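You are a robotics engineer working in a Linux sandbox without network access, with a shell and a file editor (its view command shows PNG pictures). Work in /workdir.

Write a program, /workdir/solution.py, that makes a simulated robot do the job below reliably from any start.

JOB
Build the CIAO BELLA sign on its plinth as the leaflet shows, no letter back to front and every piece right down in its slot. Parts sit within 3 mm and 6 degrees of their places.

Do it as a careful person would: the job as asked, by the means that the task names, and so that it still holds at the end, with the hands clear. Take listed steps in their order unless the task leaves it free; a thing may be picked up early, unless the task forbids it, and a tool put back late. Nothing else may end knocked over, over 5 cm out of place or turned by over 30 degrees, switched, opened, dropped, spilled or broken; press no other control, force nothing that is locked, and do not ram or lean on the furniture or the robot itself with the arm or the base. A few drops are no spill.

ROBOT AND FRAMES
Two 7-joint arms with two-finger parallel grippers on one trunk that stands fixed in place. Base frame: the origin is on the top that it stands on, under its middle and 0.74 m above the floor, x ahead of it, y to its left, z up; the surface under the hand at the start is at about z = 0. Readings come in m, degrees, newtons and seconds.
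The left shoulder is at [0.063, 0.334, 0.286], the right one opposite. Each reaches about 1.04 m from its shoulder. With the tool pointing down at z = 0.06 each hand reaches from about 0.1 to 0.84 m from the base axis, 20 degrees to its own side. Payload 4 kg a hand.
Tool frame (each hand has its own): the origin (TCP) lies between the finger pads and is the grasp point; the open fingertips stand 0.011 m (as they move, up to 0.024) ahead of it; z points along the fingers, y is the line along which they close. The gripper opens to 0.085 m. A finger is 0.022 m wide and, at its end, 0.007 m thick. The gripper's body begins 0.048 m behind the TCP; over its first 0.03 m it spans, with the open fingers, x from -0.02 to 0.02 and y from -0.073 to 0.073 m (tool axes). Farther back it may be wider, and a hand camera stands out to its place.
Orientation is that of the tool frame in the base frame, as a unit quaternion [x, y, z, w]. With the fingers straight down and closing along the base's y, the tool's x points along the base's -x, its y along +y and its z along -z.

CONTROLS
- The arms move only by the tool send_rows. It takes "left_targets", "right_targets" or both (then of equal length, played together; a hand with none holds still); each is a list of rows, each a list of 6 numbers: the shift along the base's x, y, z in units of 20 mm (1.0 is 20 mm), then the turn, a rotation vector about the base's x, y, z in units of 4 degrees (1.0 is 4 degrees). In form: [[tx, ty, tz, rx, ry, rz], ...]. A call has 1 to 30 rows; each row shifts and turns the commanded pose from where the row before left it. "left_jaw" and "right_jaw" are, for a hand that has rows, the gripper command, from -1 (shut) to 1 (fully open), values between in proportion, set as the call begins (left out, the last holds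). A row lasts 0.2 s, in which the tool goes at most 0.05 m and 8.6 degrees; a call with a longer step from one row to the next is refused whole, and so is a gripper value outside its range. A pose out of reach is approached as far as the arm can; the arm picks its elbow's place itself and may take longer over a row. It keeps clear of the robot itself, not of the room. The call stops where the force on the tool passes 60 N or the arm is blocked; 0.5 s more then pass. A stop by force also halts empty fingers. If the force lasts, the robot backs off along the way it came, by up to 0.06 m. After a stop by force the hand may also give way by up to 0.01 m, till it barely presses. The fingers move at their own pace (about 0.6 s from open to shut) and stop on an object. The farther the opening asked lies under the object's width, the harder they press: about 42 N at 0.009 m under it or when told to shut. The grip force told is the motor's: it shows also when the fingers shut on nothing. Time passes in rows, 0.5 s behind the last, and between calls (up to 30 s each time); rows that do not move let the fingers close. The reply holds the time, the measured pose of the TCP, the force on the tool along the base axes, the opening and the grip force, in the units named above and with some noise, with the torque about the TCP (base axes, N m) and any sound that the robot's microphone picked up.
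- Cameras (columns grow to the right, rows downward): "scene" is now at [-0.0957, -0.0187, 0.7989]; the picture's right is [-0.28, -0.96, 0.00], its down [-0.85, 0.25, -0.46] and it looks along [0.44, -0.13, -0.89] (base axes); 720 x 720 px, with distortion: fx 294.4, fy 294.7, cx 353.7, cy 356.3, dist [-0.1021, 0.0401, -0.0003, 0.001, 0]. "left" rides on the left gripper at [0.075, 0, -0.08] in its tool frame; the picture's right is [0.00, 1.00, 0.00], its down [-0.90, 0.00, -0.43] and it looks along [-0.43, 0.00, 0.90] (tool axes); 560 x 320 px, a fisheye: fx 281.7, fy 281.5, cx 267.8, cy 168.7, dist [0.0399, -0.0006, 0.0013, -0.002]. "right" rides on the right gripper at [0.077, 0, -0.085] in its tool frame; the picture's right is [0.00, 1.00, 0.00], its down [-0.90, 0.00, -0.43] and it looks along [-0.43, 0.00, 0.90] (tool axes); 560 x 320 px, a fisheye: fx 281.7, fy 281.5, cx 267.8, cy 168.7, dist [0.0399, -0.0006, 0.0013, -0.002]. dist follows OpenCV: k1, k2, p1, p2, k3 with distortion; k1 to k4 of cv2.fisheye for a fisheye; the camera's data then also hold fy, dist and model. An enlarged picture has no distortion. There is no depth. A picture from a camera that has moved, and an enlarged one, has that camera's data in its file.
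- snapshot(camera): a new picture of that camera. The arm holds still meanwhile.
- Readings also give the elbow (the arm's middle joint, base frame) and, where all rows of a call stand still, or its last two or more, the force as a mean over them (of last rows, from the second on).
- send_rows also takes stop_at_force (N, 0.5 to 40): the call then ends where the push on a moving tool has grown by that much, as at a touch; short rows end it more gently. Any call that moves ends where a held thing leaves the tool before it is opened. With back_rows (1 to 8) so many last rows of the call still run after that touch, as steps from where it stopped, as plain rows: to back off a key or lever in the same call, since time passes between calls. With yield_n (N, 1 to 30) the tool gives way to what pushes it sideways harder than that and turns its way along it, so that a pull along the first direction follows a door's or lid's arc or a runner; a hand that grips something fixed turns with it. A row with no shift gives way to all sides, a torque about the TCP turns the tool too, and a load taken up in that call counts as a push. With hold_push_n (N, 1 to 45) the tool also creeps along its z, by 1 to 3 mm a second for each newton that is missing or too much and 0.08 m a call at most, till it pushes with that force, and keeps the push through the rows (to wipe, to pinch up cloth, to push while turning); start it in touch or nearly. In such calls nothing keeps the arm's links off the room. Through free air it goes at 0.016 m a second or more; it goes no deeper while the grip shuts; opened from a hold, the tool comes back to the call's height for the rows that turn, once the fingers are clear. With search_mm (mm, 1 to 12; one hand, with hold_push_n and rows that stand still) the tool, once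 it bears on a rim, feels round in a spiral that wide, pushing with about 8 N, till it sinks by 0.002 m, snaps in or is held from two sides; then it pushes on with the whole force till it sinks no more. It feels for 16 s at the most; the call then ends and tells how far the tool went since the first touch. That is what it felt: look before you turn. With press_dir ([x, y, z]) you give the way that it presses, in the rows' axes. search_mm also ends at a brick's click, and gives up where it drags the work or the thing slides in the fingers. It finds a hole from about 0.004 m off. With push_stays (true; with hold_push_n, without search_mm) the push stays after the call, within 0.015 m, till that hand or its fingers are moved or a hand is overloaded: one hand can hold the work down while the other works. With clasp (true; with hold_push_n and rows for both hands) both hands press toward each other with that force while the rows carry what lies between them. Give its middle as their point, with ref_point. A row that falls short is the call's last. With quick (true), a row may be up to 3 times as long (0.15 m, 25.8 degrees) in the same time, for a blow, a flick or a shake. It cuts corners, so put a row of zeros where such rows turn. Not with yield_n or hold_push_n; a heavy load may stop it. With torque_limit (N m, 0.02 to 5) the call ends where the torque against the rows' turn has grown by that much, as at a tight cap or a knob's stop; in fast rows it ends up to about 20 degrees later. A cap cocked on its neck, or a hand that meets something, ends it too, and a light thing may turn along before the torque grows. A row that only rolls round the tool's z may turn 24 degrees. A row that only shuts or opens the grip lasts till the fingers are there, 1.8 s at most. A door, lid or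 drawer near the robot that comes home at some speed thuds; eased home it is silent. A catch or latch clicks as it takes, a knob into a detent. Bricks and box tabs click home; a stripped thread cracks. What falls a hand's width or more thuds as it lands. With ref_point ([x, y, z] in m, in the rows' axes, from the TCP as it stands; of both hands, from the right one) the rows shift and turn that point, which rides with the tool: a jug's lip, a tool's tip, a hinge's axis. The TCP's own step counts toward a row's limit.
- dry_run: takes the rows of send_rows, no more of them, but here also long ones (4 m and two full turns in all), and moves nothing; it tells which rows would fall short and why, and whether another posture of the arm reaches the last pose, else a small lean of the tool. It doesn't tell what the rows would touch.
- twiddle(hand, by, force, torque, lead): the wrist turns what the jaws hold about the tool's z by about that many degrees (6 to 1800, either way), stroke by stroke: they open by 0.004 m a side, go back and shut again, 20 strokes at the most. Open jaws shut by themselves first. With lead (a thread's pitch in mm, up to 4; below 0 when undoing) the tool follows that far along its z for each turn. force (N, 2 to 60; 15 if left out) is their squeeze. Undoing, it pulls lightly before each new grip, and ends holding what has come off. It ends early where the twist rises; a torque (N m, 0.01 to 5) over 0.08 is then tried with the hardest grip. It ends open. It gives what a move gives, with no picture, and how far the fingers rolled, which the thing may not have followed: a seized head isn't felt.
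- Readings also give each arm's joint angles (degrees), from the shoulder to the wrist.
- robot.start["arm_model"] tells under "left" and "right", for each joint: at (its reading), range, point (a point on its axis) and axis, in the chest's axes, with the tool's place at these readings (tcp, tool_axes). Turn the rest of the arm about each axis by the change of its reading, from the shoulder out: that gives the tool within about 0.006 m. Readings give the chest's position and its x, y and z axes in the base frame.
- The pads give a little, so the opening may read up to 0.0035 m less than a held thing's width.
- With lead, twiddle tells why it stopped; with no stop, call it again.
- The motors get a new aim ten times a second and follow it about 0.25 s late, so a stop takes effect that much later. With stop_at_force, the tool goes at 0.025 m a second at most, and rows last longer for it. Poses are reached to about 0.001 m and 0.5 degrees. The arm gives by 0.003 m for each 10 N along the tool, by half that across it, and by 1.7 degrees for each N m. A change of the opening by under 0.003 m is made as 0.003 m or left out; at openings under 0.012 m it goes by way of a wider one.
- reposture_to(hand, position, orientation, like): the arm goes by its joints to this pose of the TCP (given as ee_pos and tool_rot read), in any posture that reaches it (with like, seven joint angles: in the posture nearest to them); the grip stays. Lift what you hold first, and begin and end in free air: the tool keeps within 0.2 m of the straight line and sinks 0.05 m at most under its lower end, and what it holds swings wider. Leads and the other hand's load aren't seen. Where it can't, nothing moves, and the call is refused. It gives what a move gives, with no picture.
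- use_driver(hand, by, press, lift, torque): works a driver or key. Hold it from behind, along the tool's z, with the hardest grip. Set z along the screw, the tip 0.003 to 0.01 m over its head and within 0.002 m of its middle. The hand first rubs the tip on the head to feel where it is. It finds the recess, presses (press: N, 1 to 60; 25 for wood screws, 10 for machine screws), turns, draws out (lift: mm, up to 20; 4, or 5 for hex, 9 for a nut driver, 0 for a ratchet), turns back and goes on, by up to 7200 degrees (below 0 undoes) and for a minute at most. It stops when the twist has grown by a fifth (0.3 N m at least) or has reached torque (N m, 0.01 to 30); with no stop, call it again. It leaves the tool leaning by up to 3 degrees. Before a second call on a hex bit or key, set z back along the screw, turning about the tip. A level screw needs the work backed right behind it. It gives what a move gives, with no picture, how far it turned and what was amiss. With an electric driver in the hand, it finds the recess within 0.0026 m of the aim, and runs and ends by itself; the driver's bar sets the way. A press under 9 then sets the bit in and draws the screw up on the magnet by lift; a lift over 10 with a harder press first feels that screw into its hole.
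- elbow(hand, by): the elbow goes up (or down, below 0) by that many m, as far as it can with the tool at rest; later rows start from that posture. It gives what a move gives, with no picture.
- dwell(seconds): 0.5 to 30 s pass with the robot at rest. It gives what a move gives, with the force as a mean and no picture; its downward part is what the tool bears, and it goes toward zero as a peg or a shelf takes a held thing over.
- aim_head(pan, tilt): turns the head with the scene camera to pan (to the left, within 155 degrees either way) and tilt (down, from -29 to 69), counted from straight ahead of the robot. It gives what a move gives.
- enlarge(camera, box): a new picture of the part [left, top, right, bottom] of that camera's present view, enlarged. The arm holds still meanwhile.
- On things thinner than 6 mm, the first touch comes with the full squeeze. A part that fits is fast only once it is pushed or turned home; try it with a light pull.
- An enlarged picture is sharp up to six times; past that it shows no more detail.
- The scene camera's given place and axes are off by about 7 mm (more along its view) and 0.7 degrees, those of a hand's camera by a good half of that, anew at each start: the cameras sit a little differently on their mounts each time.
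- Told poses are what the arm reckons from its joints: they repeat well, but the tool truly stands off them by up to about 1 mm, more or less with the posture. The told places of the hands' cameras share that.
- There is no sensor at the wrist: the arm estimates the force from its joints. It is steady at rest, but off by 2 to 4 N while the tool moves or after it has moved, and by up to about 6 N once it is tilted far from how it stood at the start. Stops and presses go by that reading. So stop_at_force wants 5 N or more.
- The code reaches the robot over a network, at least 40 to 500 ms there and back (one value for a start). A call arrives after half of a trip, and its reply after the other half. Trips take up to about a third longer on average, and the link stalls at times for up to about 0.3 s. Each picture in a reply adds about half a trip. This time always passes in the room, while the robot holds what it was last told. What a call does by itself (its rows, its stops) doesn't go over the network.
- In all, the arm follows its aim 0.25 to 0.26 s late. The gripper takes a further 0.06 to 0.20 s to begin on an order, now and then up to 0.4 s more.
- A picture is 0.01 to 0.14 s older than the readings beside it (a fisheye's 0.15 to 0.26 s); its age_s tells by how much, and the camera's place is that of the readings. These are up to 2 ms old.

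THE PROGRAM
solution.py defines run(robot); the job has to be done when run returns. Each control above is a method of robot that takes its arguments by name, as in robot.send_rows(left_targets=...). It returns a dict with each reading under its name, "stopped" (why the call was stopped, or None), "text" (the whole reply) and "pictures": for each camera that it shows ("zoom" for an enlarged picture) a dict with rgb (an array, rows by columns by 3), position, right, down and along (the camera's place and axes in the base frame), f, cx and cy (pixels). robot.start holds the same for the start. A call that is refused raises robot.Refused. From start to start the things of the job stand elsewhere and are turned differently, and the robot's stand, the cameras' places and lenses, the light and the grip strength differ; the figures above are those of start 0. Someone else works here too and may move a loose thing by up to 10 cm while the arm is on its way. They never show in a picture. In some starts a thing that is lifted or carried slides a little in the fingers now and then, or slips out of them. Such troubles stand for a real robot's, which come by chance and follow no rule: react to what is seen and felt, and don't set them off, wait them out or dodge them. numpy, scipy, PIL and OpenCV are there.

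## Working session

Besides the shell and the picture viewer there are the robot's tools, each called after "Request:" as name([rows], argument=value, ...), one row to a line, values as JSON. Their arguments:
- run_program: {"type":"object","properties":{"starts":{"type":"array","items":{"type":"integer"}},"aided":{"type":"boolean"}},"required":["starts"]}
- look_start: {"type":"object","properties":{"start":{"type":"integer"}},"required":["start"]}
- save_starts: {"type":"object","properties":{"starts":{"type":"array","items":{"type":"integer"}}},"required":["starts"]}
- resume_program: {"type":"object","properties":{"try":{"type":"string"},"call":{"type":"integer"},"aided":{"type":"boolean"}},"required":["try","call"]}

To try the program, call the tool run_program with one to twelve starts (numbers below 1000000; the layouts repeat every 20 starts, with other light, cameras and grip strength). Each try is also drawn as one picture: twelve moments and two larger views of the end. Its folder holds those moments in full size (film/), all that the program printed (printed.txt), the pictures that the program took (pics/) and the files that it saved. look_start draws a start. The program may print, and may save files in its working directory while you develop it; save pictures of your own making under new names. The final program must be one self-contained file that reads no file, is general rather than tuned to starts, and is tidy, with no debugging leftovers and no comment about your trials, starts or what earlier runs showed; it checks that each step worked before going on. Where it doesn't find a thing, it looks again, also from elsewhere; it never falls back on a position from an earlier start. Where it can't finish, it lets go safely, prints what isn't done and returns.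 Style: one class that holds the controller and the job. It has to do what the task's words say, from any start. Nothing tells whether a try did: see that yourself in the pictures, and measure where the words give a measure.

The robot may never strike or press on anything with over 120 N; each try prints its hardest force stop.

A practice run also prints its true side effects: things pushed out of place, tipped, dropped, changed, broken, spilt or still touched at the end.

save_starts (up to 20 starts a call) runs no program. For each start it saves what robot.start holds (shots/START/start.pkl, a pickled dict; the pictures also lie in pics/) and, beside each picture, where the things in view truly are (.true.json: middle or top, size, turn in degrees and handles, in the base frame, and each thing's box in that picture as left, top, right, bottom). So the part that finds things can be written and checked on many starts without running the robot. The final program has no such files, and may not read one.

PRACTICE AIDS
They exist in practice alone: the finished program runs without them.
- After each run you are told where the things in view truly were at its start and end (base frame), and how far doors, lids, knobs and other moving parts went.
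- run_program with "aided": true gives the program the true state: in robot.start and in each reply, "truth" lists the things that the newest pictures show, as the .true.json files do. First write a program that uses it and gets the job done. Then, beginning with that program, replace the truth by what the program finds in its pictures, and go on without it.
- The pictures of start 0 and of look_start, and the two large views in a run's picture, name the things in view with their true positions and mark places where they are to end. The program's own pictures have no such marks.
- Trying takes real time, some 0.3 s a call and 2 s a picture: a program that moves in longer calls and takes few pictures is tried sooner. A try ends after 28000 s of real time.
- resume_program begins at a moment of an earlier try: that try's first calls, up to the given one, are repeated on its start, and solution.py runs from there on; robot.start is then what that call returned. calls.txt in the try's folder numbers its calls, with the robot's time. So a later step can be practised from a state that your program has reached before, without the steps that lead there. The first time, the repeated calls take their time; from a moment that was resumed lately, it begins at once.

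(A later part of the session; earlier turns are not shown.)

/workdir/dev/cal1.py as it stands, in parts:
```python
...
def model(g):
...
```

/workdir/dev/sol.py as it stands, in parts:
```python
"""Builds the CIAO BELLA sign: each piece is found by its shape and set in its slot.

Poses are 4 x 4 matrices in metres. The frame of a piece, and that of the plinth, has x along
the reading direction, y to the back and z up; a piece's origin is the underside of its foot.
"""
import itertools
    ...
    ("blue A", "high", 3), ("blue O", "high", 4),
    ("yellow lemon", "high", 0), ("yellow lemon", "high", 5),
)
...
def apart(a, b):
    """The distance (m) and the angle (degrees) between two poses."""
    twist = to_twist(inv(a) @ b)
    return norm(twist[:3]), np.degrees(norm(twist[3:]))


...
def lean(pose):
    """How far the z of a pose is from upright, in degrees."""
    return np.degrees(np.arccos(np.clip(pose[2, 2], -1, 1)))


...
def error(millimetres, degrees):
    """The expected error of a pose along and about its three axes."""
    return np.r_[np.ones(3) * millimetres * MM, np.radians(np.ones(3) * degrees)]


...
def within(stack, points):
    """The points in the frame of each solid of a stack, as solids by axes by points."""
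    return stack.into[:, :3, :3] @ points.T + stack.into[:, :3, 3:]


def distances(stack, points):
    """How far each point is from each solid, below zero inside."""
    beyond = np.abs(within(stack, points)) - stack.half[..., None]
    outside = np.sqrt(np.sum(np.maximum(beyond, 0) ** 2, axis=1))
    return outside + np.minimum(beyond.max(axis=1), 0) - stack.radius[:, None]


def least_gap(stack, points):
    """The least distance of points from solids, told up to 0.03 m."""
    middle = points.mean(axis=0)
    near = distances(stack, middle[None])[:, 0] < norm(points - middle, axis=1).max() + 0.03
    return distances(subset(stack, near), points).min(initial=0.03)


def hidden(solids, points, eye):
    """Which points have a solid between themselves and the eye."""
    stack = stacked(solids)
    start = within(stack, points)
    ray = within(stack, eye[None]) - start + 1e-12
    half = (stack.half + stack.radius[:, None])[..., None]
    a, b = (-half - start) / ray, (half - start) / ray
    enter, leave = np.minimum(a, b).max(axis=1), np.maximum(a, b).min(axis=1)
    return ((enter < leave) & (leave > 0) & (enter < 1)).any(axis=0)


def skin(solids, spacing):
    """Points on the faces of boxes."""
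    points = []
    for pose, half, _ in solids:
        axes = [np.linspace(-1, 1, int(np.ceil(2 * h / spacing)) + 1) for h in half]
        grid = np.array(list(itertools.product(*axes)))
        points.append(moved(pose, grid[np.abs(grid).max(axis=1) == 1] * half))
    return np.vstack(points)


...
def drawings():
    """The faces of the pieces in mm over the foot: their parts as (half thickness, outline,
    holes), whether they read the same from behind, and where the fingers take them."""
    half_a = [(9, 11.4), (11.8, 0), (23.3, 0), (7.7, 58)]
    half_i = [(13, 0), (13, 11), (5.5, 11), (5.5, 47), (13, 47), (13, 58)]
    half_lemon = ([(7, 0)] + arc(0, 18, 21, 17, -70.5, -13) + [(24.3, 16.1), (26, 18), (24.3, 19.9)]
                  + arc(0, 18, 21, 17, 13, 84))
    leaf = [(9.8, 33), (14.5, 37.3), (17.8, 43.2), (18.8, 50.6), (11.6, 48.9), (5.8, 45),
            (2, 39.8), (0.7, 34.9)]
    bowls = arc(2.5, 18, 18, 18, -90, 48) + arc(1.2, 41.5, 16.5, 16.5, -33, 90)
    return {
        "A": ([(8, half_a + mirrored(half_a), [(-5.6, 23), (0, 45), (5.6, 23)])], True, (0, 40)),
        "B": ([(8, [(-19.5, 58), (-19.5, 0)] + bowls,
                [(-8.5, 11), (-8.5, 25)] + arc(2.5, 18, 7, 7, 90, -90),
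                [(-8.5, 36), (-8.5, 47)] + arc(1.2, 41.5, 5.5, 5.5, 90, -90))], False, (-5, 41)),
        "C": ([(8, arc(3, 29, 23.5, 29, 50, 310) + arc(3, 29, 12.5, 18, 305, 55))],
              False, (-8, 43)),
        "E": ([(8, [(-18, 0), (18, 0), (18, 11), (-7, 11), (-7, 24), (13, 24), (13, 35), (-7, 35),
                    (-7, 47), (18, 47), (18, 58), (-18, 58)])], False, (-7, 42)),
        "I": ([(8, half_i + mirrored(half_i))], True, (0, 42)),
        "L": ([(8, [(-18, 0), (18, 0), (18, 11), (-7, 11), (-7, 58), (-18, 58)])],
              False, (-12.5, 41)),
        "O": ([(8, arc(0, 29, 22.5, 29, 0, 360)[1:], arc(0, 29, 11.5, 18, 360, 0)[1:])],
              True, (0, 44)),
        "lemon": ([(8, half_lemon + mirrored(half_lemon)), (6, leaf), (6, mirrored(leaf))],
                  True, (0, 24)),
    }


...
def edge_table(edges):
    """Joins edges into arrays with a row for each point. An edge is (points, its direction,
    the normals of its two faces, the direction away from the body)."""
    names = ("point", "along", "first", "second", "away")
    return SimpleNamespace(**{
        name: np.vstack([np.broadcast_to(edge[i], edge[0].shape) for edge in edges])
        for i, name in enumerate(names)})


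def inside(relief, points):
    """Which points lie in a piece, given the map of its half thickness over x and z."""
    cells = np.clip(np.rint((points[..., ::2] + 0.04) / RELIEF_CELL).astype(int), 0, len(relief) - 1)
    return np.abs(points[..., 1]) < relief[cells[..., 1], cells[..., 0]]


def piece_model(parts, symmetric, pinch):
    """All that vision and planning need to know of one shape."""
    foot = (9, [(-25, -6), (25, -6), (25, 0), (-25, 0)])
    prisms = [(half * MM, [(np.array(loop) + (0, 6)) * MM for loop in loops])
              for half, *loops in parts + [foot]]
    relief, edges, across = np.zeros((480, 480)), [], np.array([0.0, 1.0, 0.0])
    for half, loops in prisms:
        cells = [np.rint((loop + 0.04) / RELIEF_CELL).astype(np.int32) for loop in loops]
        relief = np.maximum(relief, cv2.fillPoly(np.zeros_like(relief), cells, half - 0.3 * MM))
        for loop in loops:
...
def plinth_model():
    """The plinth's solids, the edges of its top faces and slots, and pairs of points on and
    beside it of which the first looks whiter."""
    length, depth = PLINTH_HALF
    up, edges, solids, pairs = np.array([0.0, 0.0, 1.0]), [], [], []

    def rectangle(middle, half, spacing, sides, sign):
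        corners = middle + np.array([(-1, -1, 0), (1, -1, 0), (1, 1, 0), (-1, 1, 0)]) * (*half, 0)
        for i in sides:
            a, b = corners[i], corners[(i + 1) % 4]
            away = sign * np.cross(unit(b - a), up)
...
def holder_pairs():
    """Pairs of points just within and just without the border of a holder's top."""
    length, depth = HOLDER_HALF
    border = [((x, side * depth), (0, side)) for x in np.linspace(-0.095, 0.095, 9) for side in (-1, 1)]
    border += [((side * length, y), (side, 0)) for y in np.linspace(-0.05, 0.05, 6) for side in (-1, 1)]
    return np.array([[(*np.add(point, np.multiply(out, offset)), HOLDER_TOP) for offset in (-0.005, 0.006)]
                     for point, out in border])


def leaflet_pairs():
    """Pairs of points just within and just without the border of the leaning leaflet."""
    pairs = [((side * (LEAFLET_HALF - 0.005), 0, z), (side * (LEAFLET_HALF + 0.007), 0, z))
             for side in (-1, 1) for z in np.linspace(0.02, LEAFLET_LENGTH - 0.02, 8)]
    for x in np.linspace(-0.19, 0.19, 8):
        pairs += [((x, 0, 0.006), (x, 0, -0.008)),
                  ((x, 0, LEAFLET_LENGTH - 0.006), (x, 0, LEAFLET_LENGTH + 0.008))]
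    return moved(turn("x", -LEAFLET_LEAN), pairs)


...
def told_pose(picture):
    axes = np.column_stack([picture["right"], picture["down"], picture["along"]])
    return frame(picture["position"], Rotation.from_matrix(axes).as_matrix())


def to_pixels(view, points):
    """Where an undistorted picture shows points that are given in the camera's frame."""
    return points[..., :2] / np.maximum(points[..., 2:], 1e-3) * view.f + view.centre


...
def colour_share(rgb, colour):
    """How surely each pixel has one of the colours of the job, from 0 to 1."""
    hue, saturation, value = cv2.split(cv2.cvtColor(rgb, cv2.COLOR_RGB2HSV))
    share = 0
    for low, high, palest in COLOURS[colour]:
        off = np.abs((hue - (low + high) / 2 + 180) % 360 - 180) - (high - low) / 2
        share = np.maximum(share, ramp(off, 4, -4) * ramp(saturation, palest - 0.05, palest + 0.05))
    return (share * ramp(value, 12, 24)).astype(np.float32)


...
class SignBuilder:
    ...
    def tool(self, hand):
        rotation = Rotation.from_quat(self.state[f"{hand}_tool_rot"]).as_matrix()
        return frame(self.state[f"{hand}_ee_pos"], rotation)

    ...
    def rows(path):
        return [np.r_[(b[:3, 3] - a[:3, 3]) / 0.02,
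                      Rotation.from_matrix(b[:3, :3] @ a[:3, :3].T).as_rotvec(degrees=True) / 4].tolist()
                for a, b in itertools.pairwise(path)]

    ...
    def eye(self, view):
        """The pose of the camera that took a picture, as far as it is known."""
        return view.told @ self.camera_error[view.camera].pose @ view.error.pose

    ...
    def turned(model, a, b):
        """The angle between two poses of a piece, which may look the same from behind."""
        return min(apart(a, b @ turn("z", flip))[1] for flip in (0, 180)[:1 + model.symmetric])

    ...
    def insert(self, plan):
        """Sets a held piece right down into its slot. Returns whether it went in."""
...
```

```bash
cd /workdir && cp -r src src_v1 && cat > src/a_geom.py <<'E'
"""Builds the CIAO BELLA sign: each piece is found by its shape and set in its slot.

Poses are 4 x 4 matrices in metres. The frame of a piece, and that of the plinth, has x along
the reading direction, y to the back and z up; a piece's origin is the underside of its foot.
"""
from collections import Counter
from contextlib import suppress
from itertools import islice, pairwise, product
from types import SimpleNamespace

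import cv2
import numpy as np
from numpy.linalg import inv, norm
from scipy.linalg import block_diag
from scipy.ndimage import gaussian_filter1d
from scipy.spatial.transform import Rotation

MM = 1e-3
HANDS = ("left", "right")
IDENTITY = np.eye(4)

# The leaflet's steps in their order, as (piece, (step of the plinth, slot from the left)).
LEAFLET_ORDER = (
    ("pink B", ("low", 0)), ("pink E", ("low", 1)),
    ("pink L", ("low", 2)), ("pink L", ("low", 3)), ("pink A", ("low", 4)),
    ("blue C", ("high", 1)), ("blue I", ("high", 2)),
    ("blue A", ("high", 3)), ("blue O", ("high", 4)),
    ("yellow lemon", ("high", 0)), ("yellow lemon", ("high", 5)),
)
KINDS = Counter(kind for kind, _ in LEAFLET_ORDER)

# Sizes of the kit.
PLINTH_HALF = (0.185, 0.057)
RISER_Y = 0.001
STEPS = {"low": (5, -0.033, 0.026), "high": (6, 0.029, 0.092)}  # slots, their y, their z
SLOT_PITCH = 0.058
SLOT_HALF = (0.0122, 0.0062)
TAB = 0.016
THICKNESS = 0.016
FOOT = (0.05, 0.018, 0.006)
HOLDER_HALF, HOLDER_TOP = (0.105, 0.06), 0.022
LEAFLET_HALF, LEAFLET_LENGTH, LEAFLET_LEAN = 0.21, 0.297, 27

# Vision.
COLOURS = {  # ranges of hue, each with the least saturation
    "pink": [(-32, 11, 0.3)], "blue": [(195, 250, 0.33)],
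    "yellow": [(36, 62, 0.78), (60, 150, 0.36)], "wood": [(17, 42, 0.36)]}
PIECE_COLOURS = ("pink", "blue", "yellow")
CLEAR_DOUBT, SURE_DOUBT, LOST_DOUBT = 0.17, 0.35, 0.5  # how much pictures speak against a piece
RELIEF_CELL = 0.00025

# The hand and the arm.
PINCH = 0.012  # from the TCP to the part of the pads that holds a piece
PAD_HALF = 0.011
APPROACH = 0.06  # how far over its grasp a hand stops to look
ARRIVAL, HOVER = 0.096, 0.046  # the same for a piece over its place
SPARE = 0.013  # how much wider than a piece the fingers open
FULL_OPENING = 0.085
LINK_RADIUS = 0.048
JOINT_LOW = np.array([-150, -60, -1, 14, -150, 12, -160])
JOINT_HIGH = np.array([150, 100, 1, 143, 150, 113, 160])


def require(condition, trouble):
    if not condition:
        raise RuntimeError(trouble)


# Poses.

def shift(x=0.0, y=0.0, z=0.0):
    pose = np.eye(4)
    pose[:3, 3] = x, y, z
    return pose


def turn(axis, degrees):
    i, j = {"x": (1, 2), "y": (2, 0), "z": (0, 1)}[axis]
    cos, sin = np.cos(np.radians(degrees)), np.sin(np.radians(degrees))
    pose = np.eye(4)
    pose[i, i], pose[i, j], pose[j, i], pose[j, j] = cos, -sin, sin, cos
    return pose


def frame(origin, rotation):
    pose = shift(*origin)
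    pose[:3, :3] = rotation
    return pose


def from_twist(twist):
    return frame(twist[:3], Rotation.from_rotvec(twist[3:]).as_matrix())


def to_twist(pose):
    return np.r_[pose[:3, 3], Rotation.from_matrix(pose[:3, :3]).as_rotvec()]


def apart(a, b):
    """The distance (m) and the angle (degrees) between two poses."""
    twist = to_twist(inv(a) @ b)
    return norm(twist[:3]), np.degrees(norm(twist[3:]))


def blend(a, b, share):
    return a @ from_twist(share * to_twist(inv(a) @ b))


def line(start, end, stride=0.04):
    """Poses on the straight way to an end, each no more than a row from the last."""
    distance, angle = apart(start, end)
    count = int(max(distance / stride, angle / 8)) + 1
    return [blend(start, end, share) for share in np.arange(1, count + 1) / count]


def moved(pose, points):
    return np.asarray(points) @ pose[:3, :3].T + pose[:3, 3]


def unit(vectors):
    return vectors / np.maximum(norm(vectors, axis=-1, keepdims=True), 1e-12)


def ramp(values, zero, one):
    return np.clip((values - zero) / (one - zero), 0, 1)


def lean(pose):
    """How far the z of a pose is from upright, in degrees."""
    return np.degrees(np.arccos(np.clip(pose[2, 2], -1, 1)))


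def heading(pose):
    return np.degrees(np.arctan2(pose[1, 0], pose[0, 0]))


def backed(tool, distance):
    """A tool pose drawn up as steeply as it can be without shifting the fingers sideways."""
    return shift(*distance * unit((0, 0, 1) - tool[2, 1] * tool[:3, 1])) @ tool


def ball(centre, radius):
    return centre + radius * unit(np.array(list(product((-1, 0, 1), repeat=3))))


def subset(table, keep):
    return SimpleNamespace(**{name: rows[keep] for name, rows in vars(table).items()})


# Solids are boxes with rounded edges: (pose, half sizes, radius).

def box(pose, low, high):
    low, high = np.array(low), np.array(high)
    return pose @ shift(*(low + high) / 2), (high - low) / 2, 0.0


def rod(a, b, radius):
    a, b = np.array(a, float), np.array(b, float)
    rotation = Rotation.align_vectors([b - a], [[0, 0, 1]])[0].as_matrix()
    return frame((a + b) / 2, rotation), np.array([0, 0, norm(b - a) / 2]), radius


def placed(pose, solids):
    return [(pose @ own, half, radius) for own, half, radius in solids]


def stacked(solids):
    poses, halves, radii = (np.array(part) for part in zip(*solids))
    return SimpleNamespace(into=inv(poses), half=halves, radius=radii)


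def within(stack, points):
    """The points in the frame of each solid of a stack, as solids by axes by points."""
    return stack.into[:, :3, :3] @ points.T + stack.into[:, :3, 3:]


def distances(stack, points):
    """How far each point is from each solid, below zero inside."""
    beyond = np.abs(within(stack, points)) - stack.half[..., None]
    outside = np.sqrt(np.sum(np.maximum(beyond, 0) ** 2, axis=1))
    return outside + np.minimum(beyond.max(axis=1), 0) - stack.radius[:, None]


def least_gap(stack, points):
    """The least distance of points from solids, told up to 0.03 m."""
    middle = points.mean(axis=0)
    near = distances(stack, middle[None])[:, 0] < norm(points - middle, axis=1).max() + 0.03
    return distances(subset(stack, near), points).min(initial=0.03)


def hidden(solids, points, eye):
    """Which points have a solid between themselves and the eye."""
    stack = stacked(solids)
    start = within(stack, points)
    ray = within(stack, eye[None]) - start + 1e-12
    half = (stack.half + stack.radius[:, None])[..., None]
    a, b = (-half - start) / ray, (half - start) / ray
    enter, leave = np.minimum(a, b).max(axis=1), np.maximum(a, b).min(axis=1)
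    return ((enter < leave) & (leave > 0) & (enter < 1)).any(axis=0)


def skin(solids, spacing):
    """Points on the faces of boxes."""
    points = []
    for pose, half, _ in solids:
        axes = [np.linspace(-1, 1, int(np.ceil(2 * h / spacing)) + 1) for h in half]
        grid = np.array(list(product(*axes)))
        points.append(moved(pose, grid[np.abs(grid).max(axis=1) == 1] * half))
    return np.vstack(points)


# The gripper and its grasps.

def fingertip(opening):
    """How far the fingertips stand ahead of the TCP."""
    return np.sqrt(0.057 ** 2 - (opening / 2 - 0.005) ** 2) - 0.032


def finger_solids(opening):
    """Both fingers with their linkage, in the tool frame."""
    pad, tip = opening / 2, fingertip(opening)
    hinge, knuckle = (pad + 0.0075, tip - 0.044), (pad + 0.0255, tip - 0.051)
    links = ((hinge, (0.0127, -0.076), 0.02), (hinge, knuckle, 0.0135),
             (knuckle, (0.06, -0.061 - 0.3 * opening), 0.0135))
    finger = [box(IDENTITY, (-PAD_HALF, pad, tip - 0.0375), (PAD_HALF, pad + 0.007, tip)),
              box(IDENTITY, (-0.008, pad + 0.007, tip - 0.042), (0.008, pad + 0.0125, tip - 0.006))]
    for (y0, z0), (y1, z1), width in links:
        along = shift(0, y0, z0) @ turn("x", np.degrees(np.arctan2(z1 - z0, y1 - y0)))
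        length = np.hypot(y1 - y0, z1 - z0)
        finger.append(box(along, (-width, -0.005, -0.006), (width, length + 0.005, 0.006)))
    return finger + placed(turn("z", 180), finger)


def hand_solids(opening):
    """The gripper in the tool frame; its last five solids are the wrist and the cameras."""
    return finger_solids(opening) + [
        box(IDENTITY, (-0.015, -0.02, -0.065), (0.015, 0.02, -0.047)),
        box(IDENTITY, (-0.015, -0.04, -0.1), (0.015, 0.04, -0.065)),
        box(IDENTITY, (-0.036, -0.036, -0.17), (0.036, 0.036, -0.095)),
        box(IDENTITY, (-0.053, -0.016, -0.12), (-0.03, 0.016, -0.08)),
        box(IDENTITY, (0.036, -0.045, -0.167), (0.077, 0.045, -0.127)),
        box(IDENTITY, (0.036, -0.008, -0.122), (0.07, 0.008, -0.1)),
        box(shift(0.081, 0, -0.098) @ turn("y", -25), (-0.014, -0.016, -0.013),
            (0.014, 0.016, 0.011)),
    ]


def both_ways(pose, width, cost):
    """The two grasps at a tool pose in a piece's frame, with the camera on either side."""
    return [SimpleNamespace(pose=pose @ turn("z", flip), width=width, cost=cost)
            for flip in (0, 180)]


def face_grasps(pinch):
    """Grasps of the two faces of a piece from above: those that suit a slot."""
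    for tilt in (0, 12, -12, 22, -22, 32, -32, 42, -42, 52, -52):
        pose = shift(*pinch) @ turn("y", tilt) @ turn("x", 180) @ shift(z=-PINCH)
        yield from both_ways(pose, THICKNESS, abs(tilt) / (30 if tilt > 0 else 20))


def foot_grasps():
    """Grasps of a foot by its ends or its faces, with which a fallen piece can be righted."""
    length, thickness, height = FOOT
    for side, tilt in product((-1, 1), (35, 45, 55)):
        corner = shift(0, -side * 0.004, height) @ turn("x", 180 - side * tilt)
        pose = corner @ shift(0, -side * PAD_HALF, -fingertip(length)) @ turn("z", 90)
        yield from both_ways(pose, length, 2 + abs(tilt - 45) / 30)
    for end, tilt in product((-1, 1), (40, 55, 90, 135, 180)):
        pose = shift(end * 0.013, 0, 0.007) @ turn("y", end * tilt) @ turn("x", 180)
        yield from both_ways(pose @ shift(z=-PINCH), thickness, 2.5)


def rim_grasps(rim):
    """Grasps of a lying piece from straight above, wherever its rim has two opposite spots."""
    for angle in range(0, 180, 15):
        along, _, aside = moved(turn("y", -angle), rim).T
        for offset in np.arange(aside.min() - 0.007, aside.max() + 0.008, 0.005):
            pad, lane = (np.abs(aside - offset) < PAD_HALF + margin for margin in (0, 0.0025))
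            low, high = along[pad].min(), along[pad].max()
            a, b = (aside[pad & (np.abs(along - end) < 0.4 * MM)] for end in (low, high))
            overlap = min(a.max(), b.max()) - max(a.min(), b.min())
            if (overlap > -0.08 * (high - low) and np.ptp(along[lane]) < high - low + 0.003 < 0.07
                    and max(np.abs(a - offset).min(), np.abs(b - offset).min()) < 0.008):
                for side in (-1, 1):
                    pose = (turn("y", angle) @ shift((low + high) / 2, 0, offset)
                            @ turn("x", side * 90) @ turn("z", 90)
                            @ shift(z=0.004 - fingertip(high - low)))
                    yield from both_ways(pose, high - low, 2 + 3 * ramp(overlap, 0.004, -0.002))


# The shapes of the kit.

def arc(x, z, rx, rz, start, end):
    angles = np.radians(np.linspace(start, end, int(abs(end - start) / 15) + 2))
    return list(zip(x + rx * np.cos(angles), z + rz * np.sin(angles)))


def mirrored(outline):
    return [(-x, z) for x, z in reversed(outline)]


def drawings():
    """The faces of the pieces in mm over the foot: their parts as (half thickness, outline,
    holes), whether they read the same from behind, and where the fingers take them."""
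    half_a = [(9, 11.4), (11.8, 0), (23.3, 0), (7.7, 58)]
    half_i = [(13, 0), (13, 11), (5.5, 11), (5.5, 47), (13, 47), (13, 58)]
    half_lemon = ([(7, 0)] + arc(0, 18, 21, 17, -70.5, -13) + [(24.3, 16.1), (26, 18), (24.3, 19.9)]
                  + arc(0, 18, 21, 17, 13, 84))
    leaf = [(9.8, 33), (14.5, 37.3), (17.8, 43.2), (18.8, 50.6), (11.6, 48.9), (5.8, 45),
            (2, 39.8), (0.7, 34.9)]
    bowls = arc(2.5, 18, 18, 18, -90, 48) + arc(1.2, 41.5, 16.5, 16.5, -33, 90)
    return {
        "A": ([(8, half_a + mirrored(half_a), [(-5.6, 23), (0, 45), (5.6, 23)])], True, (0, 38)),
        "B": ([(8, [(-19.5, 58), (-19.5, 0)] + bowls,
                [(-8.5, 11), (-8.5, 25)] + arc(2.5, 18, 7, 7, 90, -90),
                [(-8.5, 36), (-8.5, 47)] + arc(1.2, 41.5, 5.5, 5.5, 90, -90))], False, (-5, 39)),
        "C": ([(8, arc(3, 29, 23.5, 29, 50, 310) + arc(3, 29, 12.5, 18, 305, 55))],
              False, (-8, 40)),
        "E": ([(8, [(-18, 0), (18, 0), (18, 11), (-7, 11), (-7, 24), (13, 24), (13, 35), (-7, 35),
                    (-7, 47), (18, 47), (18, 58), (-18, 58)])], False, (-7, 39)),
        "I": ([(8, half_i + mirrored(half_i))], True, (0, 39)),
        "L": ([(8, [(-18, 0), (18, 0), (18, 11), (-7, 11), (-7, 58), (-18, 58)])],
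              False, (-12.5, 39)),
        "O": ([(8, arc(0, 29, 22.5, 29, 0, 360)[1:], arc(0, 29, 11.5, 18, 360, 0)[1:])],
              True, (0, 42)),
        "lemon": ([(8, half_lemon + mirrored(half_lemon)), (6, leaf), (6, mirrored(leaf))],
                  True, (0, 22)),
    }


def edge_points(a, b, spacing):
    count = max(1, round(norm(b - a) / spacing))
    return a + (b - a) * ((np.arange(count) + 0.5) / count)[:, None]


def edge_table(edges):
    """Joins edges into arrays with a row for each point. An edge is (points, its direction,
    the normals of its two faces, the direction away from the body)."""
    names = ("point", "along", "first", "second", "away")
    return SimpleNamespace(**{
        name: np.vstack([np.broadcast_to(edge[i], edge[0].shape) for edge in edges])
        for i, name in enumerate(names)})


def prism_edges(half, loop):
    """The edges that a loop in x and z makes when it is drawn out along y."""
    across = np.array([0.0, 1.0, 0.0])
    corners = np.insert(loop, 1, 0, axis=1)
    along = unit(np.roll(corners, -1, axis=0) - corners)
    outward = np.cross(across, along)
    for i, (a, b) in enumerate(zip(corners, np.roll(corners, -1, axis=0))):
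        for side in (across, -across):
            points = edge_points(a, b, 3 * MM) + side * half
            yield points, along[i], outward[i], side, outward[i] + side
        if outward[i - 1] @ along[i] < 0:
            ridge = edge_points(a - across * half, a + across * half, 3 * MM)
            yield ridge, across, outward[i - 1], outward[i], outward[i - 1] + outward[i]


def inside(relief, points):
    """Which points lie in a piece, given the map of its half thickness over x and z."""
    cells = np.rint((points[..., ::2] + 0.04) / RELIEF_CELL).astype(int).clip(0, len(relief) - 1)
    return np.abs(points[..., 1]) < relief[cells[..., 1], cells[..., 0]]


def piece_model(parts, symmetric, pinch):
    """All that vision and planning need to know of one shape."""
    foot = (8.85, [(-24.85, -5.9), (24.85, -5.9), (24.85, 0), (-24.85, 0)])
    prisms = [(half * MM, [np.array(loop) * MM + (0, FOOT[2]) for loop in loops])
              for half, *loops in parts + [foot]]
    relief = np.zeros((480, 480))
    for half, loops in prisms:
        cells = [np.rint((loop + 0.04) / RELIEF_CELL).astype(np.int32) for loop in loops]
        relief = np.maximum(relief, cv2.fillPoly(np.zeros_like(relief), cells, half - 0.3 * MM))
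    edges = edge_table([edge for half, loops in prisms for loop in loops
                        for edge in prism_edges(half, loop)])
    covered = inside(relief, edges.point + 0.6 * MM * edges.first - 0.5 * MM * edges.second)
    tab = np.array([(-0.012, 0), (-0.012, -TAB), (0.012, -TAB), (0.012, 0)])
    outlines = [loops[0] for _, loops in prisms] + [tab]
    rim = np.insert(np.vstack([edge_points(a, b, 0.5 * MM) for loop in outlines
                               for a, b in zip(loop, np.roll(loop, -1, axis=0))]), 1, 0, axis=1)
    body = rim[rim[:, 2] > FOOT[2] + MM]
    solids = [box(IDENTITY, (body[:, 0].min(), -THICKNESS / 2, FOOT[2]),
                  (body[:, 0].max(), THICKNESS / 2, body[:, 2].max())),
              box(IDENTITY, np.multiply(FOOT, (-0.5, -0.5, 0)), np.multiply(FOOT, (0.5, 0.5, 1))),
              box(IDENTITY, (-0.012, -0.006, -TAB), (0.012, 0.006, 0))]
    faces = list(face_grasps(np.array([pinch[0] * MM, 0, pinch[1] * MM + FOOT[2]])))
    return SimpleNamespace(
        prisms=prisms, edges=subset(edges, ~covered), relief=cv2.erode(relief, np.ones((5, 5))),
        solids=solids, skin=skin(solids, 0.01), symmetric=symmetric,
        hull=np.vstack([edges.point, skin(solids[1:], 1)]),
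        middle=np.array([0, 0, body[:, 2].max() / 2]), face_grasps=faces,
        other_grasps=[*foot_grasps(), *rim_grasps(rim)])


def rested(model, pose, height=0.0):
    """A pose of a piece, shifted up or down till its lowest point is at a height."""
    return shift(z=height - moved(pose, model.hull)[:, 2].min()) @ pose


def turned(model, a, b):
    """The angle between two poses of a piece, which may look the same from behind."""
    return min(apart(a, b @ turn("z", flip))[1] for flip in (0, 180)[:1 + model.symmetric])


def slot_pose(step, index):
    count, y, z = STEPS[step]
    return shift((index - (count - 1) / 2) * SLOT_PITCH, y, z)


def plinth_model():
    """The plinth's solids, the edges of its top faces and slots, and pairs of points on and
    beside it of which the first looks whiter."""
    length, depth = PLINTH_HALF
    up, edges, solids, pairs = np.array([0.0, 0.0, 1.0]), [], [], []

    def rectangle(middle, half, spacing, sides, sign):
        corners = middle + np.array([(-1, -1, 0), (1, -1, 0), (1, 1, 0), (-1, 1, 0)]) * (*half, 0)
        for i in sides:
            a, b = corners[i], corners[(i + 1) % 4]
            away = sign * np.cross(unit(b - a), up)
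            edges.append((edge_points(a, b, spacing), unit(b - a), away, up, away))

    for step, front, back, sides in (("low", -depth, RISER_Y, (0, 1, 3)),
                                     ("high", RISER_Y, depth, (1, 2, 3))):
        count, y, z = STEPS[step]
        solids.append(box(IDENTITY, (-length, front, 0), (length, back, z)))
        rectangle(np.array([0, (front + back) / 2, z]), (length, (back - front) / 2),
                  8 * MM, sides, 1)
        for index in range(count):
            slot = slot_pose(step, index)[:3, 3]
            rectangle(slot, SLOT_HALF, 3 * MM, range(4), -1)
            pairs += [(slot + (side * 0.018, 0, 0), slot + (side * 0.007, 0, 0))
                      for side in (-1, 1)]
        pairs += [((side * (length - 0.005), y + dy, z), (side * (length + 0.01), y + dy, z))
                  for side in (-1, 1) for dy in (-0.012, 0.012)]
    for x in np.linspace(-0.174, 0.174, 7):
        pairs += [((x, depth - 0.005, STEPS["high"][2]), (x, depth + 0.006, STEPS["high"][2])),
                  ((x, 0.005 - depth, STEPS["low"][2]), (x, -depth - 0.012, 0))]
    return SimpleNamespace(edges=edge_table(edges), solids=solids, pairs=np.array(pairs),
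                           relief=None)


def holder_pairs():
    """Pairs of points just within and just without the border of a holder's top."""
    length, depth = HOLDER_HALF
    pairs = []
    for side in (-1, 1):
        pairs += [[(x, side * (depth + offset), HOLDER_TOP) for offset in (-0.005, 0.006)]
                  for x in np.linspace(-0.095, 0.095, 9)]
        pairs += [[(side * (length + offset), y, HOLDER_TOP) for offset in (-0.005, 0.006)]
                  for y in np.linspace(-0.05, 0.05, 6)]
    return np.array(pairs)


def leaflet_pairs():
    """Pairs of points just within and just without the border of the leaning leaflet."""
    pairs = [((side * (LEAFLET_HALF - 0.005), 0, z), (side * (LEAFLET_HALF + 0.007), 0, z))
             for side in (-1, 1) for z in np.linspace(0.02, LEAFLET_LENGTH - 0.02, 8)]
    for x in np.linspace(-0.19, 0.19, 8):
        pairs += [((x, 0, 0.006), (x, 0, -0.008)),
                  ((x, 0, LEAFLET_LENGTH - 0.006), (x, 0, LEAFLET_LENGTH + 0.008))]
    return moved(turn("x", -LEAFLET_LEAN), pairs)


# Estimates and pictures.

def error(millimetres, degrees):
    """The expected error of a pose along and about its three axes."""
    return np.r_[np.ones(3) * millimetres * MM, np.radians(np.ones(3) * degrees)]


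def estimate(pose, expected_error, pivot=IDENTITY, **more):
    """A pose that pictures may correct, by about an error in a pivot frame that rides on it."""
    lever = np.eye(6)
    lever[:3, 3:] = np.cross(pivot[:3, 3], np.eye(3))
    weight = block_diag(pivot[:3, :3].T, pivot[:3, :3].T) @ lever / expected_error[:, None]
    return SimpleNamespace(pose=pose, prior=pose, weight=weight, **more)


def expect(thing, pose, expected_error, pivot=IDENTITY):
    vars(thing).update(vars(estimate(pose, expected_error, pivot)))


def told_pose(picture):
    axes = np.column_stack([picture["right"], picture["down"], picture["along"]])
    return frame(picture["position"], Rotation.from_matrix(axes).as_matrix())


def to_pixels(view, points):
    """Where an undistorted picture shows points that are given in the camera's frame."""
    return points[..., :2] / np.maximum(points[..., 2:], 1e-3) * view.f + view.centre


def to_rays(view, pixels):
    return np.insert((pixels - view.centre) / view.f, 2, 1, axis=-1)


def sampled(image, pixels, outside=0.0):
    return cv2.remap(image, pixels.astype(np.float32), None, cv2.INTER_LINEAR,
                     borderValue=(outside,) * 3)


def colour_share(rgb, colour):
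    """How surely each pixel has one of the colours of the job, from 0 to 1."""
    hue, saturation, value = cv2.split(cv2.cvtColor(rgb, cv2.COLOR_RGB2HSV))
    share = 0
    for low, high, palest in COLOURS[colour]:
        off = np.abs((hue - (low + high) / 2 + 180) % 360 - 180) - (high - low) / 2
        share = np.maximum(share, ramp(off, 4, -4) * ramp(saturation, palest - 0.05, palest + 0.05))
    return (share * ramp(value, 12, 24)).astype(np.float32)


def silhouette(model, to_camera, view, size):
    """The pixels that the coloured part of a piece covers."""
    image = np.zeros((size, size), np.uint8)
    for half, loops in model.prisms:
        faces = [[np.rint(16 * to_pixels(view, moved(to_camera, np.insert(loop, 1, y, axis=1))))
                  .astype(np.int32) for loop in loops] for y in (-half, half)]
        cv2.fillPoly(image, faces[0], 1, shift=4)
        for front, back in zip(*faces):
            for wall in np.stack([front, np.roll(front, 1, 0), np.roll(back, 1, 0), back], axis=1):
                cv2.fillConvexPoly(image, wall, 1, shift=4)
    return image


def grown(mask, pixels):
    return cv2.dilate(mask, cv2.getStructuringElement(cv2.MORPH_ELLIPSE, (2 * pixels + 1,) * 2))
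E
cat > /tmp/t.py <<'E'
exec(open('/workdir/src/a_geom.py').read())
np.set_printoptions(precision=1,suppress=True)
for s,d in drawings().items():
    m=piece_model(*d); g=m.other_grasps[32:][::4]
    print(s,len(m.other_grasps),[(int(np.degrees(np.arctan2(x.pose[2,1],x.pose[0,1]))%180+.5),int(x.pose[0,3]*1e3),int(x.pose[2,3]*1e3),int(x.width*1e3),round(float(x.cost),1)) for x in g])
for g in m.other_grasps[:12:2]:
    tip=fingertip(.05); print(moved(g.pose,[(.011,0,tip),(-.011,0,tip)]).ravel()*1e3,g.pose[:3,2]*10,g.pose[:3,1])
E
python /tmp/t.py
```

```text
A 76 [(0, 0, -23, 24, 2.1), (0, 0, -18, 24, 2.0), (0, 0, -2, 49, 2.0), (0, 0, 2, 49, 2.0), (0, 0, 7, 49, 2.0), (0, 0, 12, 49, 2.0), (165, 3, 14, 47, 3.1), (150, -8, -8, 42, 3.9), (30, 9, -10, 42, 3.7), (15, -4, 15, 47, 3.1), (15, -2, 10, 47, 3.1)]
B 108 [(0, 0, -23, 24, 2.1), (0, 0, -18, 24, 2.0), (0, 0, -2, 49, 2.0), (0, 0, 2, 49, 2.0), (0, 0, 7, 49, 2.0), (0, 0, 12, 49, 2.0), (0, 0, 22, 39, 2.0), (0, 0, 27, 39, 2.0), (0, 0, 32, 39, 2.0), (0, 0, 47, 37, 2.0), (0, 0, 52, 37, 2.0), (0, 0, 57, 37, 2.0), (150, -8, -8, 42, 3.7), (150, -6, -4, 43, 3.9), (150, 2, 59, 42, 3.8), (90, -26, 32, 63, 2.4), (30, -1, 13, 53, 5.0), (30, 6, -5, 42, 3.7), (30, 9, -9, 42, 3.7)]
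C 96 [(0, 0, -23, 24, 2.1), (0, 0, -18, 24, 2.0), (0, 0, -2, 49, 2.0), (0, 0, 2, 49, 2.0), (0, 0, 7, 49, 2.0), (0, 0, 12, 49, 2.0), (150, -8, -8, 42, 3.7), (150, -6, -4, 42, 3.7), (60, 3, 0, 42, 4.2), (45, 0, 1, 41, 3.5), (45, 3, -2, 41, 3.5), (45, 7, -5, 41, 3.5), (30, 3, 0, 42, 3.7), (30, 5, -4, 42, 3.7), (30, 8, -8, 42, 3.7), (15, -5, 12, 44, 3.7)]
E 140 [(0, 0, -23, 24, 2.1), (0, 0, -18, 24, 2.0), (0, 0, -2, 49, 2.0), (0, 0, 2, 49, 2.0), (0, 0, 7, 49, 2.0), (0, 0, 12, 49, 2.0), (0, 0, 22, 36, 2.0), (0, -2, 32, 31, 2.0), (0, -2, 37, 31, 2.0), (0, 0, 47, 36, 2.0), (0, 0, 52, 36, 2.0), (0, 0, 57, 36, 2.0), (0, 0, 62, 36, 2.0), (0, 0, 67, 36, 2.0), (165, -1, 51, 37, 3.3), (165, 0, 56, 37, 3.3), (165, 0, 61, 37, 3.3), (165, 2, 66, 37, 3.3), (150, -8, -8, 42, 3.7), (150, -6, -4, 42, 3.7), (135, 2, 51, 45, 4.5), (90, -31, 3, 5, 2.1), (45, 5, -1, 44, 4.5), (30, 4, -1, 42, 3.7), (30, 7, -6, 42, 3.7), (30, 9, -10, 42, 3.7), (15, -4, 12, 45, 4.9)]
I 164 [(0, 0, -23, 24, 2.1), (0, 0, -18, 24, 2.0), (0, 0, -2, 49, 2.0), (0, 0, 2, 49, 2.0), (0, 0, 7, 49, 2.0), (0, 0, 12, 49, 2.0), (0, 0, 22, 26, 2.0), (0, 0, 32, 11, 2.0), (0, 0, 37, 11, 2.0), (0, 0, 47, 26, 2.0), (0, 0, 52, 26, 2.0), (0, 0, 57, 26, 2.0), (0, 0, 62, 26, 2.0), (0, 0, 67, 26, 2.0), (165, 7, 13, 40, 5.0), (165, -1, 51, 27, 4.3), (165, 0, 56, 27, 4.3), (165, 0, 61, 27, 4.3), (150, -8, -8, 42, 3.7), (150, -6, -4, 42, 3.7), (150, -3, 0, 42, 3.7), (150, -1, 56, 27, 3.6), (135, -1, 0, 40, 3.5), (90, -31, 3, 5, 2.1), (90, -26, 3, 5, 2.0), (90, 28, 3, 5, 2.0), (30, 0, 56, 27, 3.6), (30, 3, 0, 42, 3.7), (30, 5, -3, 42, 3.7), (30, 8, -8, 42, 3.7), (15, -1, 63, 27, 4.3), (15, 0, 59, 27, 4.3), (15, 1, 54, 27, 4.3)]
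L 152 [(0, 0, -23, 24, 2.1), (0, 0, -18, 24, 2.0), (0, 0, -2, 49, 2.0), (0, 0, 2, 49, 2.0), (0, 0, 7, 49, 2.0), (0, 0, 12, 49, 2.0), (0, 0, 22, 36, 2.0), (0, -12, 32, 11, 2.0), (0, -12, 37, 11, 2.0), (0, -12, 42, 11, 2.0), (0, -12, 47, 11, 2.0), (0, -12, 52, 11, 2.0), (0, -12, 57, 11, 2.0), (0, -12, 62, 11, 2.0), (0, -12, 67, 11, 2.0), (150, -8, -8, 42, 3.7), (150, -6, -4, 42, 3.7), (90, -31, 3, 5, 2.1), (90, 8, 0, 33, 2.0), (90, 13, 0, 33, 2.0), (90, 18, 0, 33, 2.0), (75, -22, 33, 66, 3.6), (75, -18, 32, 66, 3.6), (45, -1, 5, 44, 4.5), (45, 1, 1, 44, 4.5), (45, 5, -1, 44, 4.5), (30, 4, -1, 42, 3.7), (30, 7, -6, 42, 3.7), (30, 9, -10, 42, 3.7), (15, -4, 12, 45, 4.9)]
O 136 [(0, 0, -23, 24, 2.1), (0, 0, -18, 24, 2.0), (0, 0, -2, 49, 2.0), (0, 0, 2, 49, 2.0), (0, 0, 7, 49, 2.0), (0, 0, 12, 49, 2.0), (0, 0, 22, 44, 2.5), (0, 0, 27, 44, 2.0), (0, 0, 32, 44, 2.0), (0, 0, 37, 44, 2.0), (0, 0, 42, 44, 2.0), (0, 0, 47, 44, 2.3), (165, -1, 30, 45, 3.0), (165, 0, 35, 45, 3.0), (165, 1, 40, 45, 3.0), (150, -8, -8, 42, 3.7), (150, -6, -4, 42, 3.7), (150, 1, 37, 48, 5.0), (30, -2, 38, 48, 5.0), (30, 5, -2, 42, 3.7), (30, 7, -7, 42, 3.7), (30, 10, -11, 42, 3.7), (15, -2, 45, 45, 2.5), (15, -1, 40, 45, 3.0), (15, 0, 35, 45, 3.0), (15, 1, 30, 45, 3.0)]
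lemon 168 [(0, 0, -23, 24, 2.1), (0, 0, -18, 24, 2.0), (0, 0, -2, 49, 2.0), (0, 0, 2, 49, 2.0), (0, 0, 7, 49, 2.0), (0, 0, 12, 49, 2.0), (0, 0, 17, 51, 3.4), (0, 0, 22, 51, 3.4), (0, 0, 27, 51, 3.4), (0, 0, 32, 51, 3.4), (0, 0, 47, 37, 2.7), (0, 0, 52, 37, 2.7), (0, 0, 57, 37, 2.7), (0, 0, 62, 37, 2.7), (165, 0, 56, 37, 4.3), (150, -8, -8, 42, 3.7), (150, -6, -4, 42, 3.7), (150, -1, 10, 55, 5.0), (150, 0, 14, 55, 5.0), (135, -10, 0, 55, 4.4), (135, -6, 4, 55, 4.6), (105, 17, 27, 56, 4.1), (105, 22, 28, 56, 4.1), (75, -23, 28, 56, 4.1), (75, -18, 27, 56, 4.1), (45, 5, 5, 55, 5.0), (45, 9, 2, 55, 4.4), (30, -1, 16, 55, 5.0), (30, 0, 12, 55, 5.0), (30, 3, 7, 55, 5.0), (30, 7, -6, 42, 3.7), (30, 10, -11, 42, 3.7), (15, 0, 58, 37, 4.3), (15, 0, 53, 37, 4.3)]
[  0.  -14.   -6.6  -0.    4.    6. ] [ 0.   5.7 -8.2] [-1. -0. -0.]
[  0.  -11.6  -9.6  -0.    4.    6. ] [ 0.   7.1 -7.1] [-1. -0. -0.]
[  0.   -8.6 -12.   -0.    4.    6. ] [ 0.   8.2 -5.7] [-1. -0. -0.]
[ 0.  -4.   6.  -0.  14.  -6.6] [ 0.  -5.7 -8.2] [-1. -0.  0.]
[ 0.  -4.   6.  -0.  11.6 -9.6] [ 0.  -7.1 -7.1] [-1. -0.  0.]
[  0.   -4.    6.   -0.    8.6 -12. ] [ 0.  -8.2 -5.7] [-1. -0.  0.]
```

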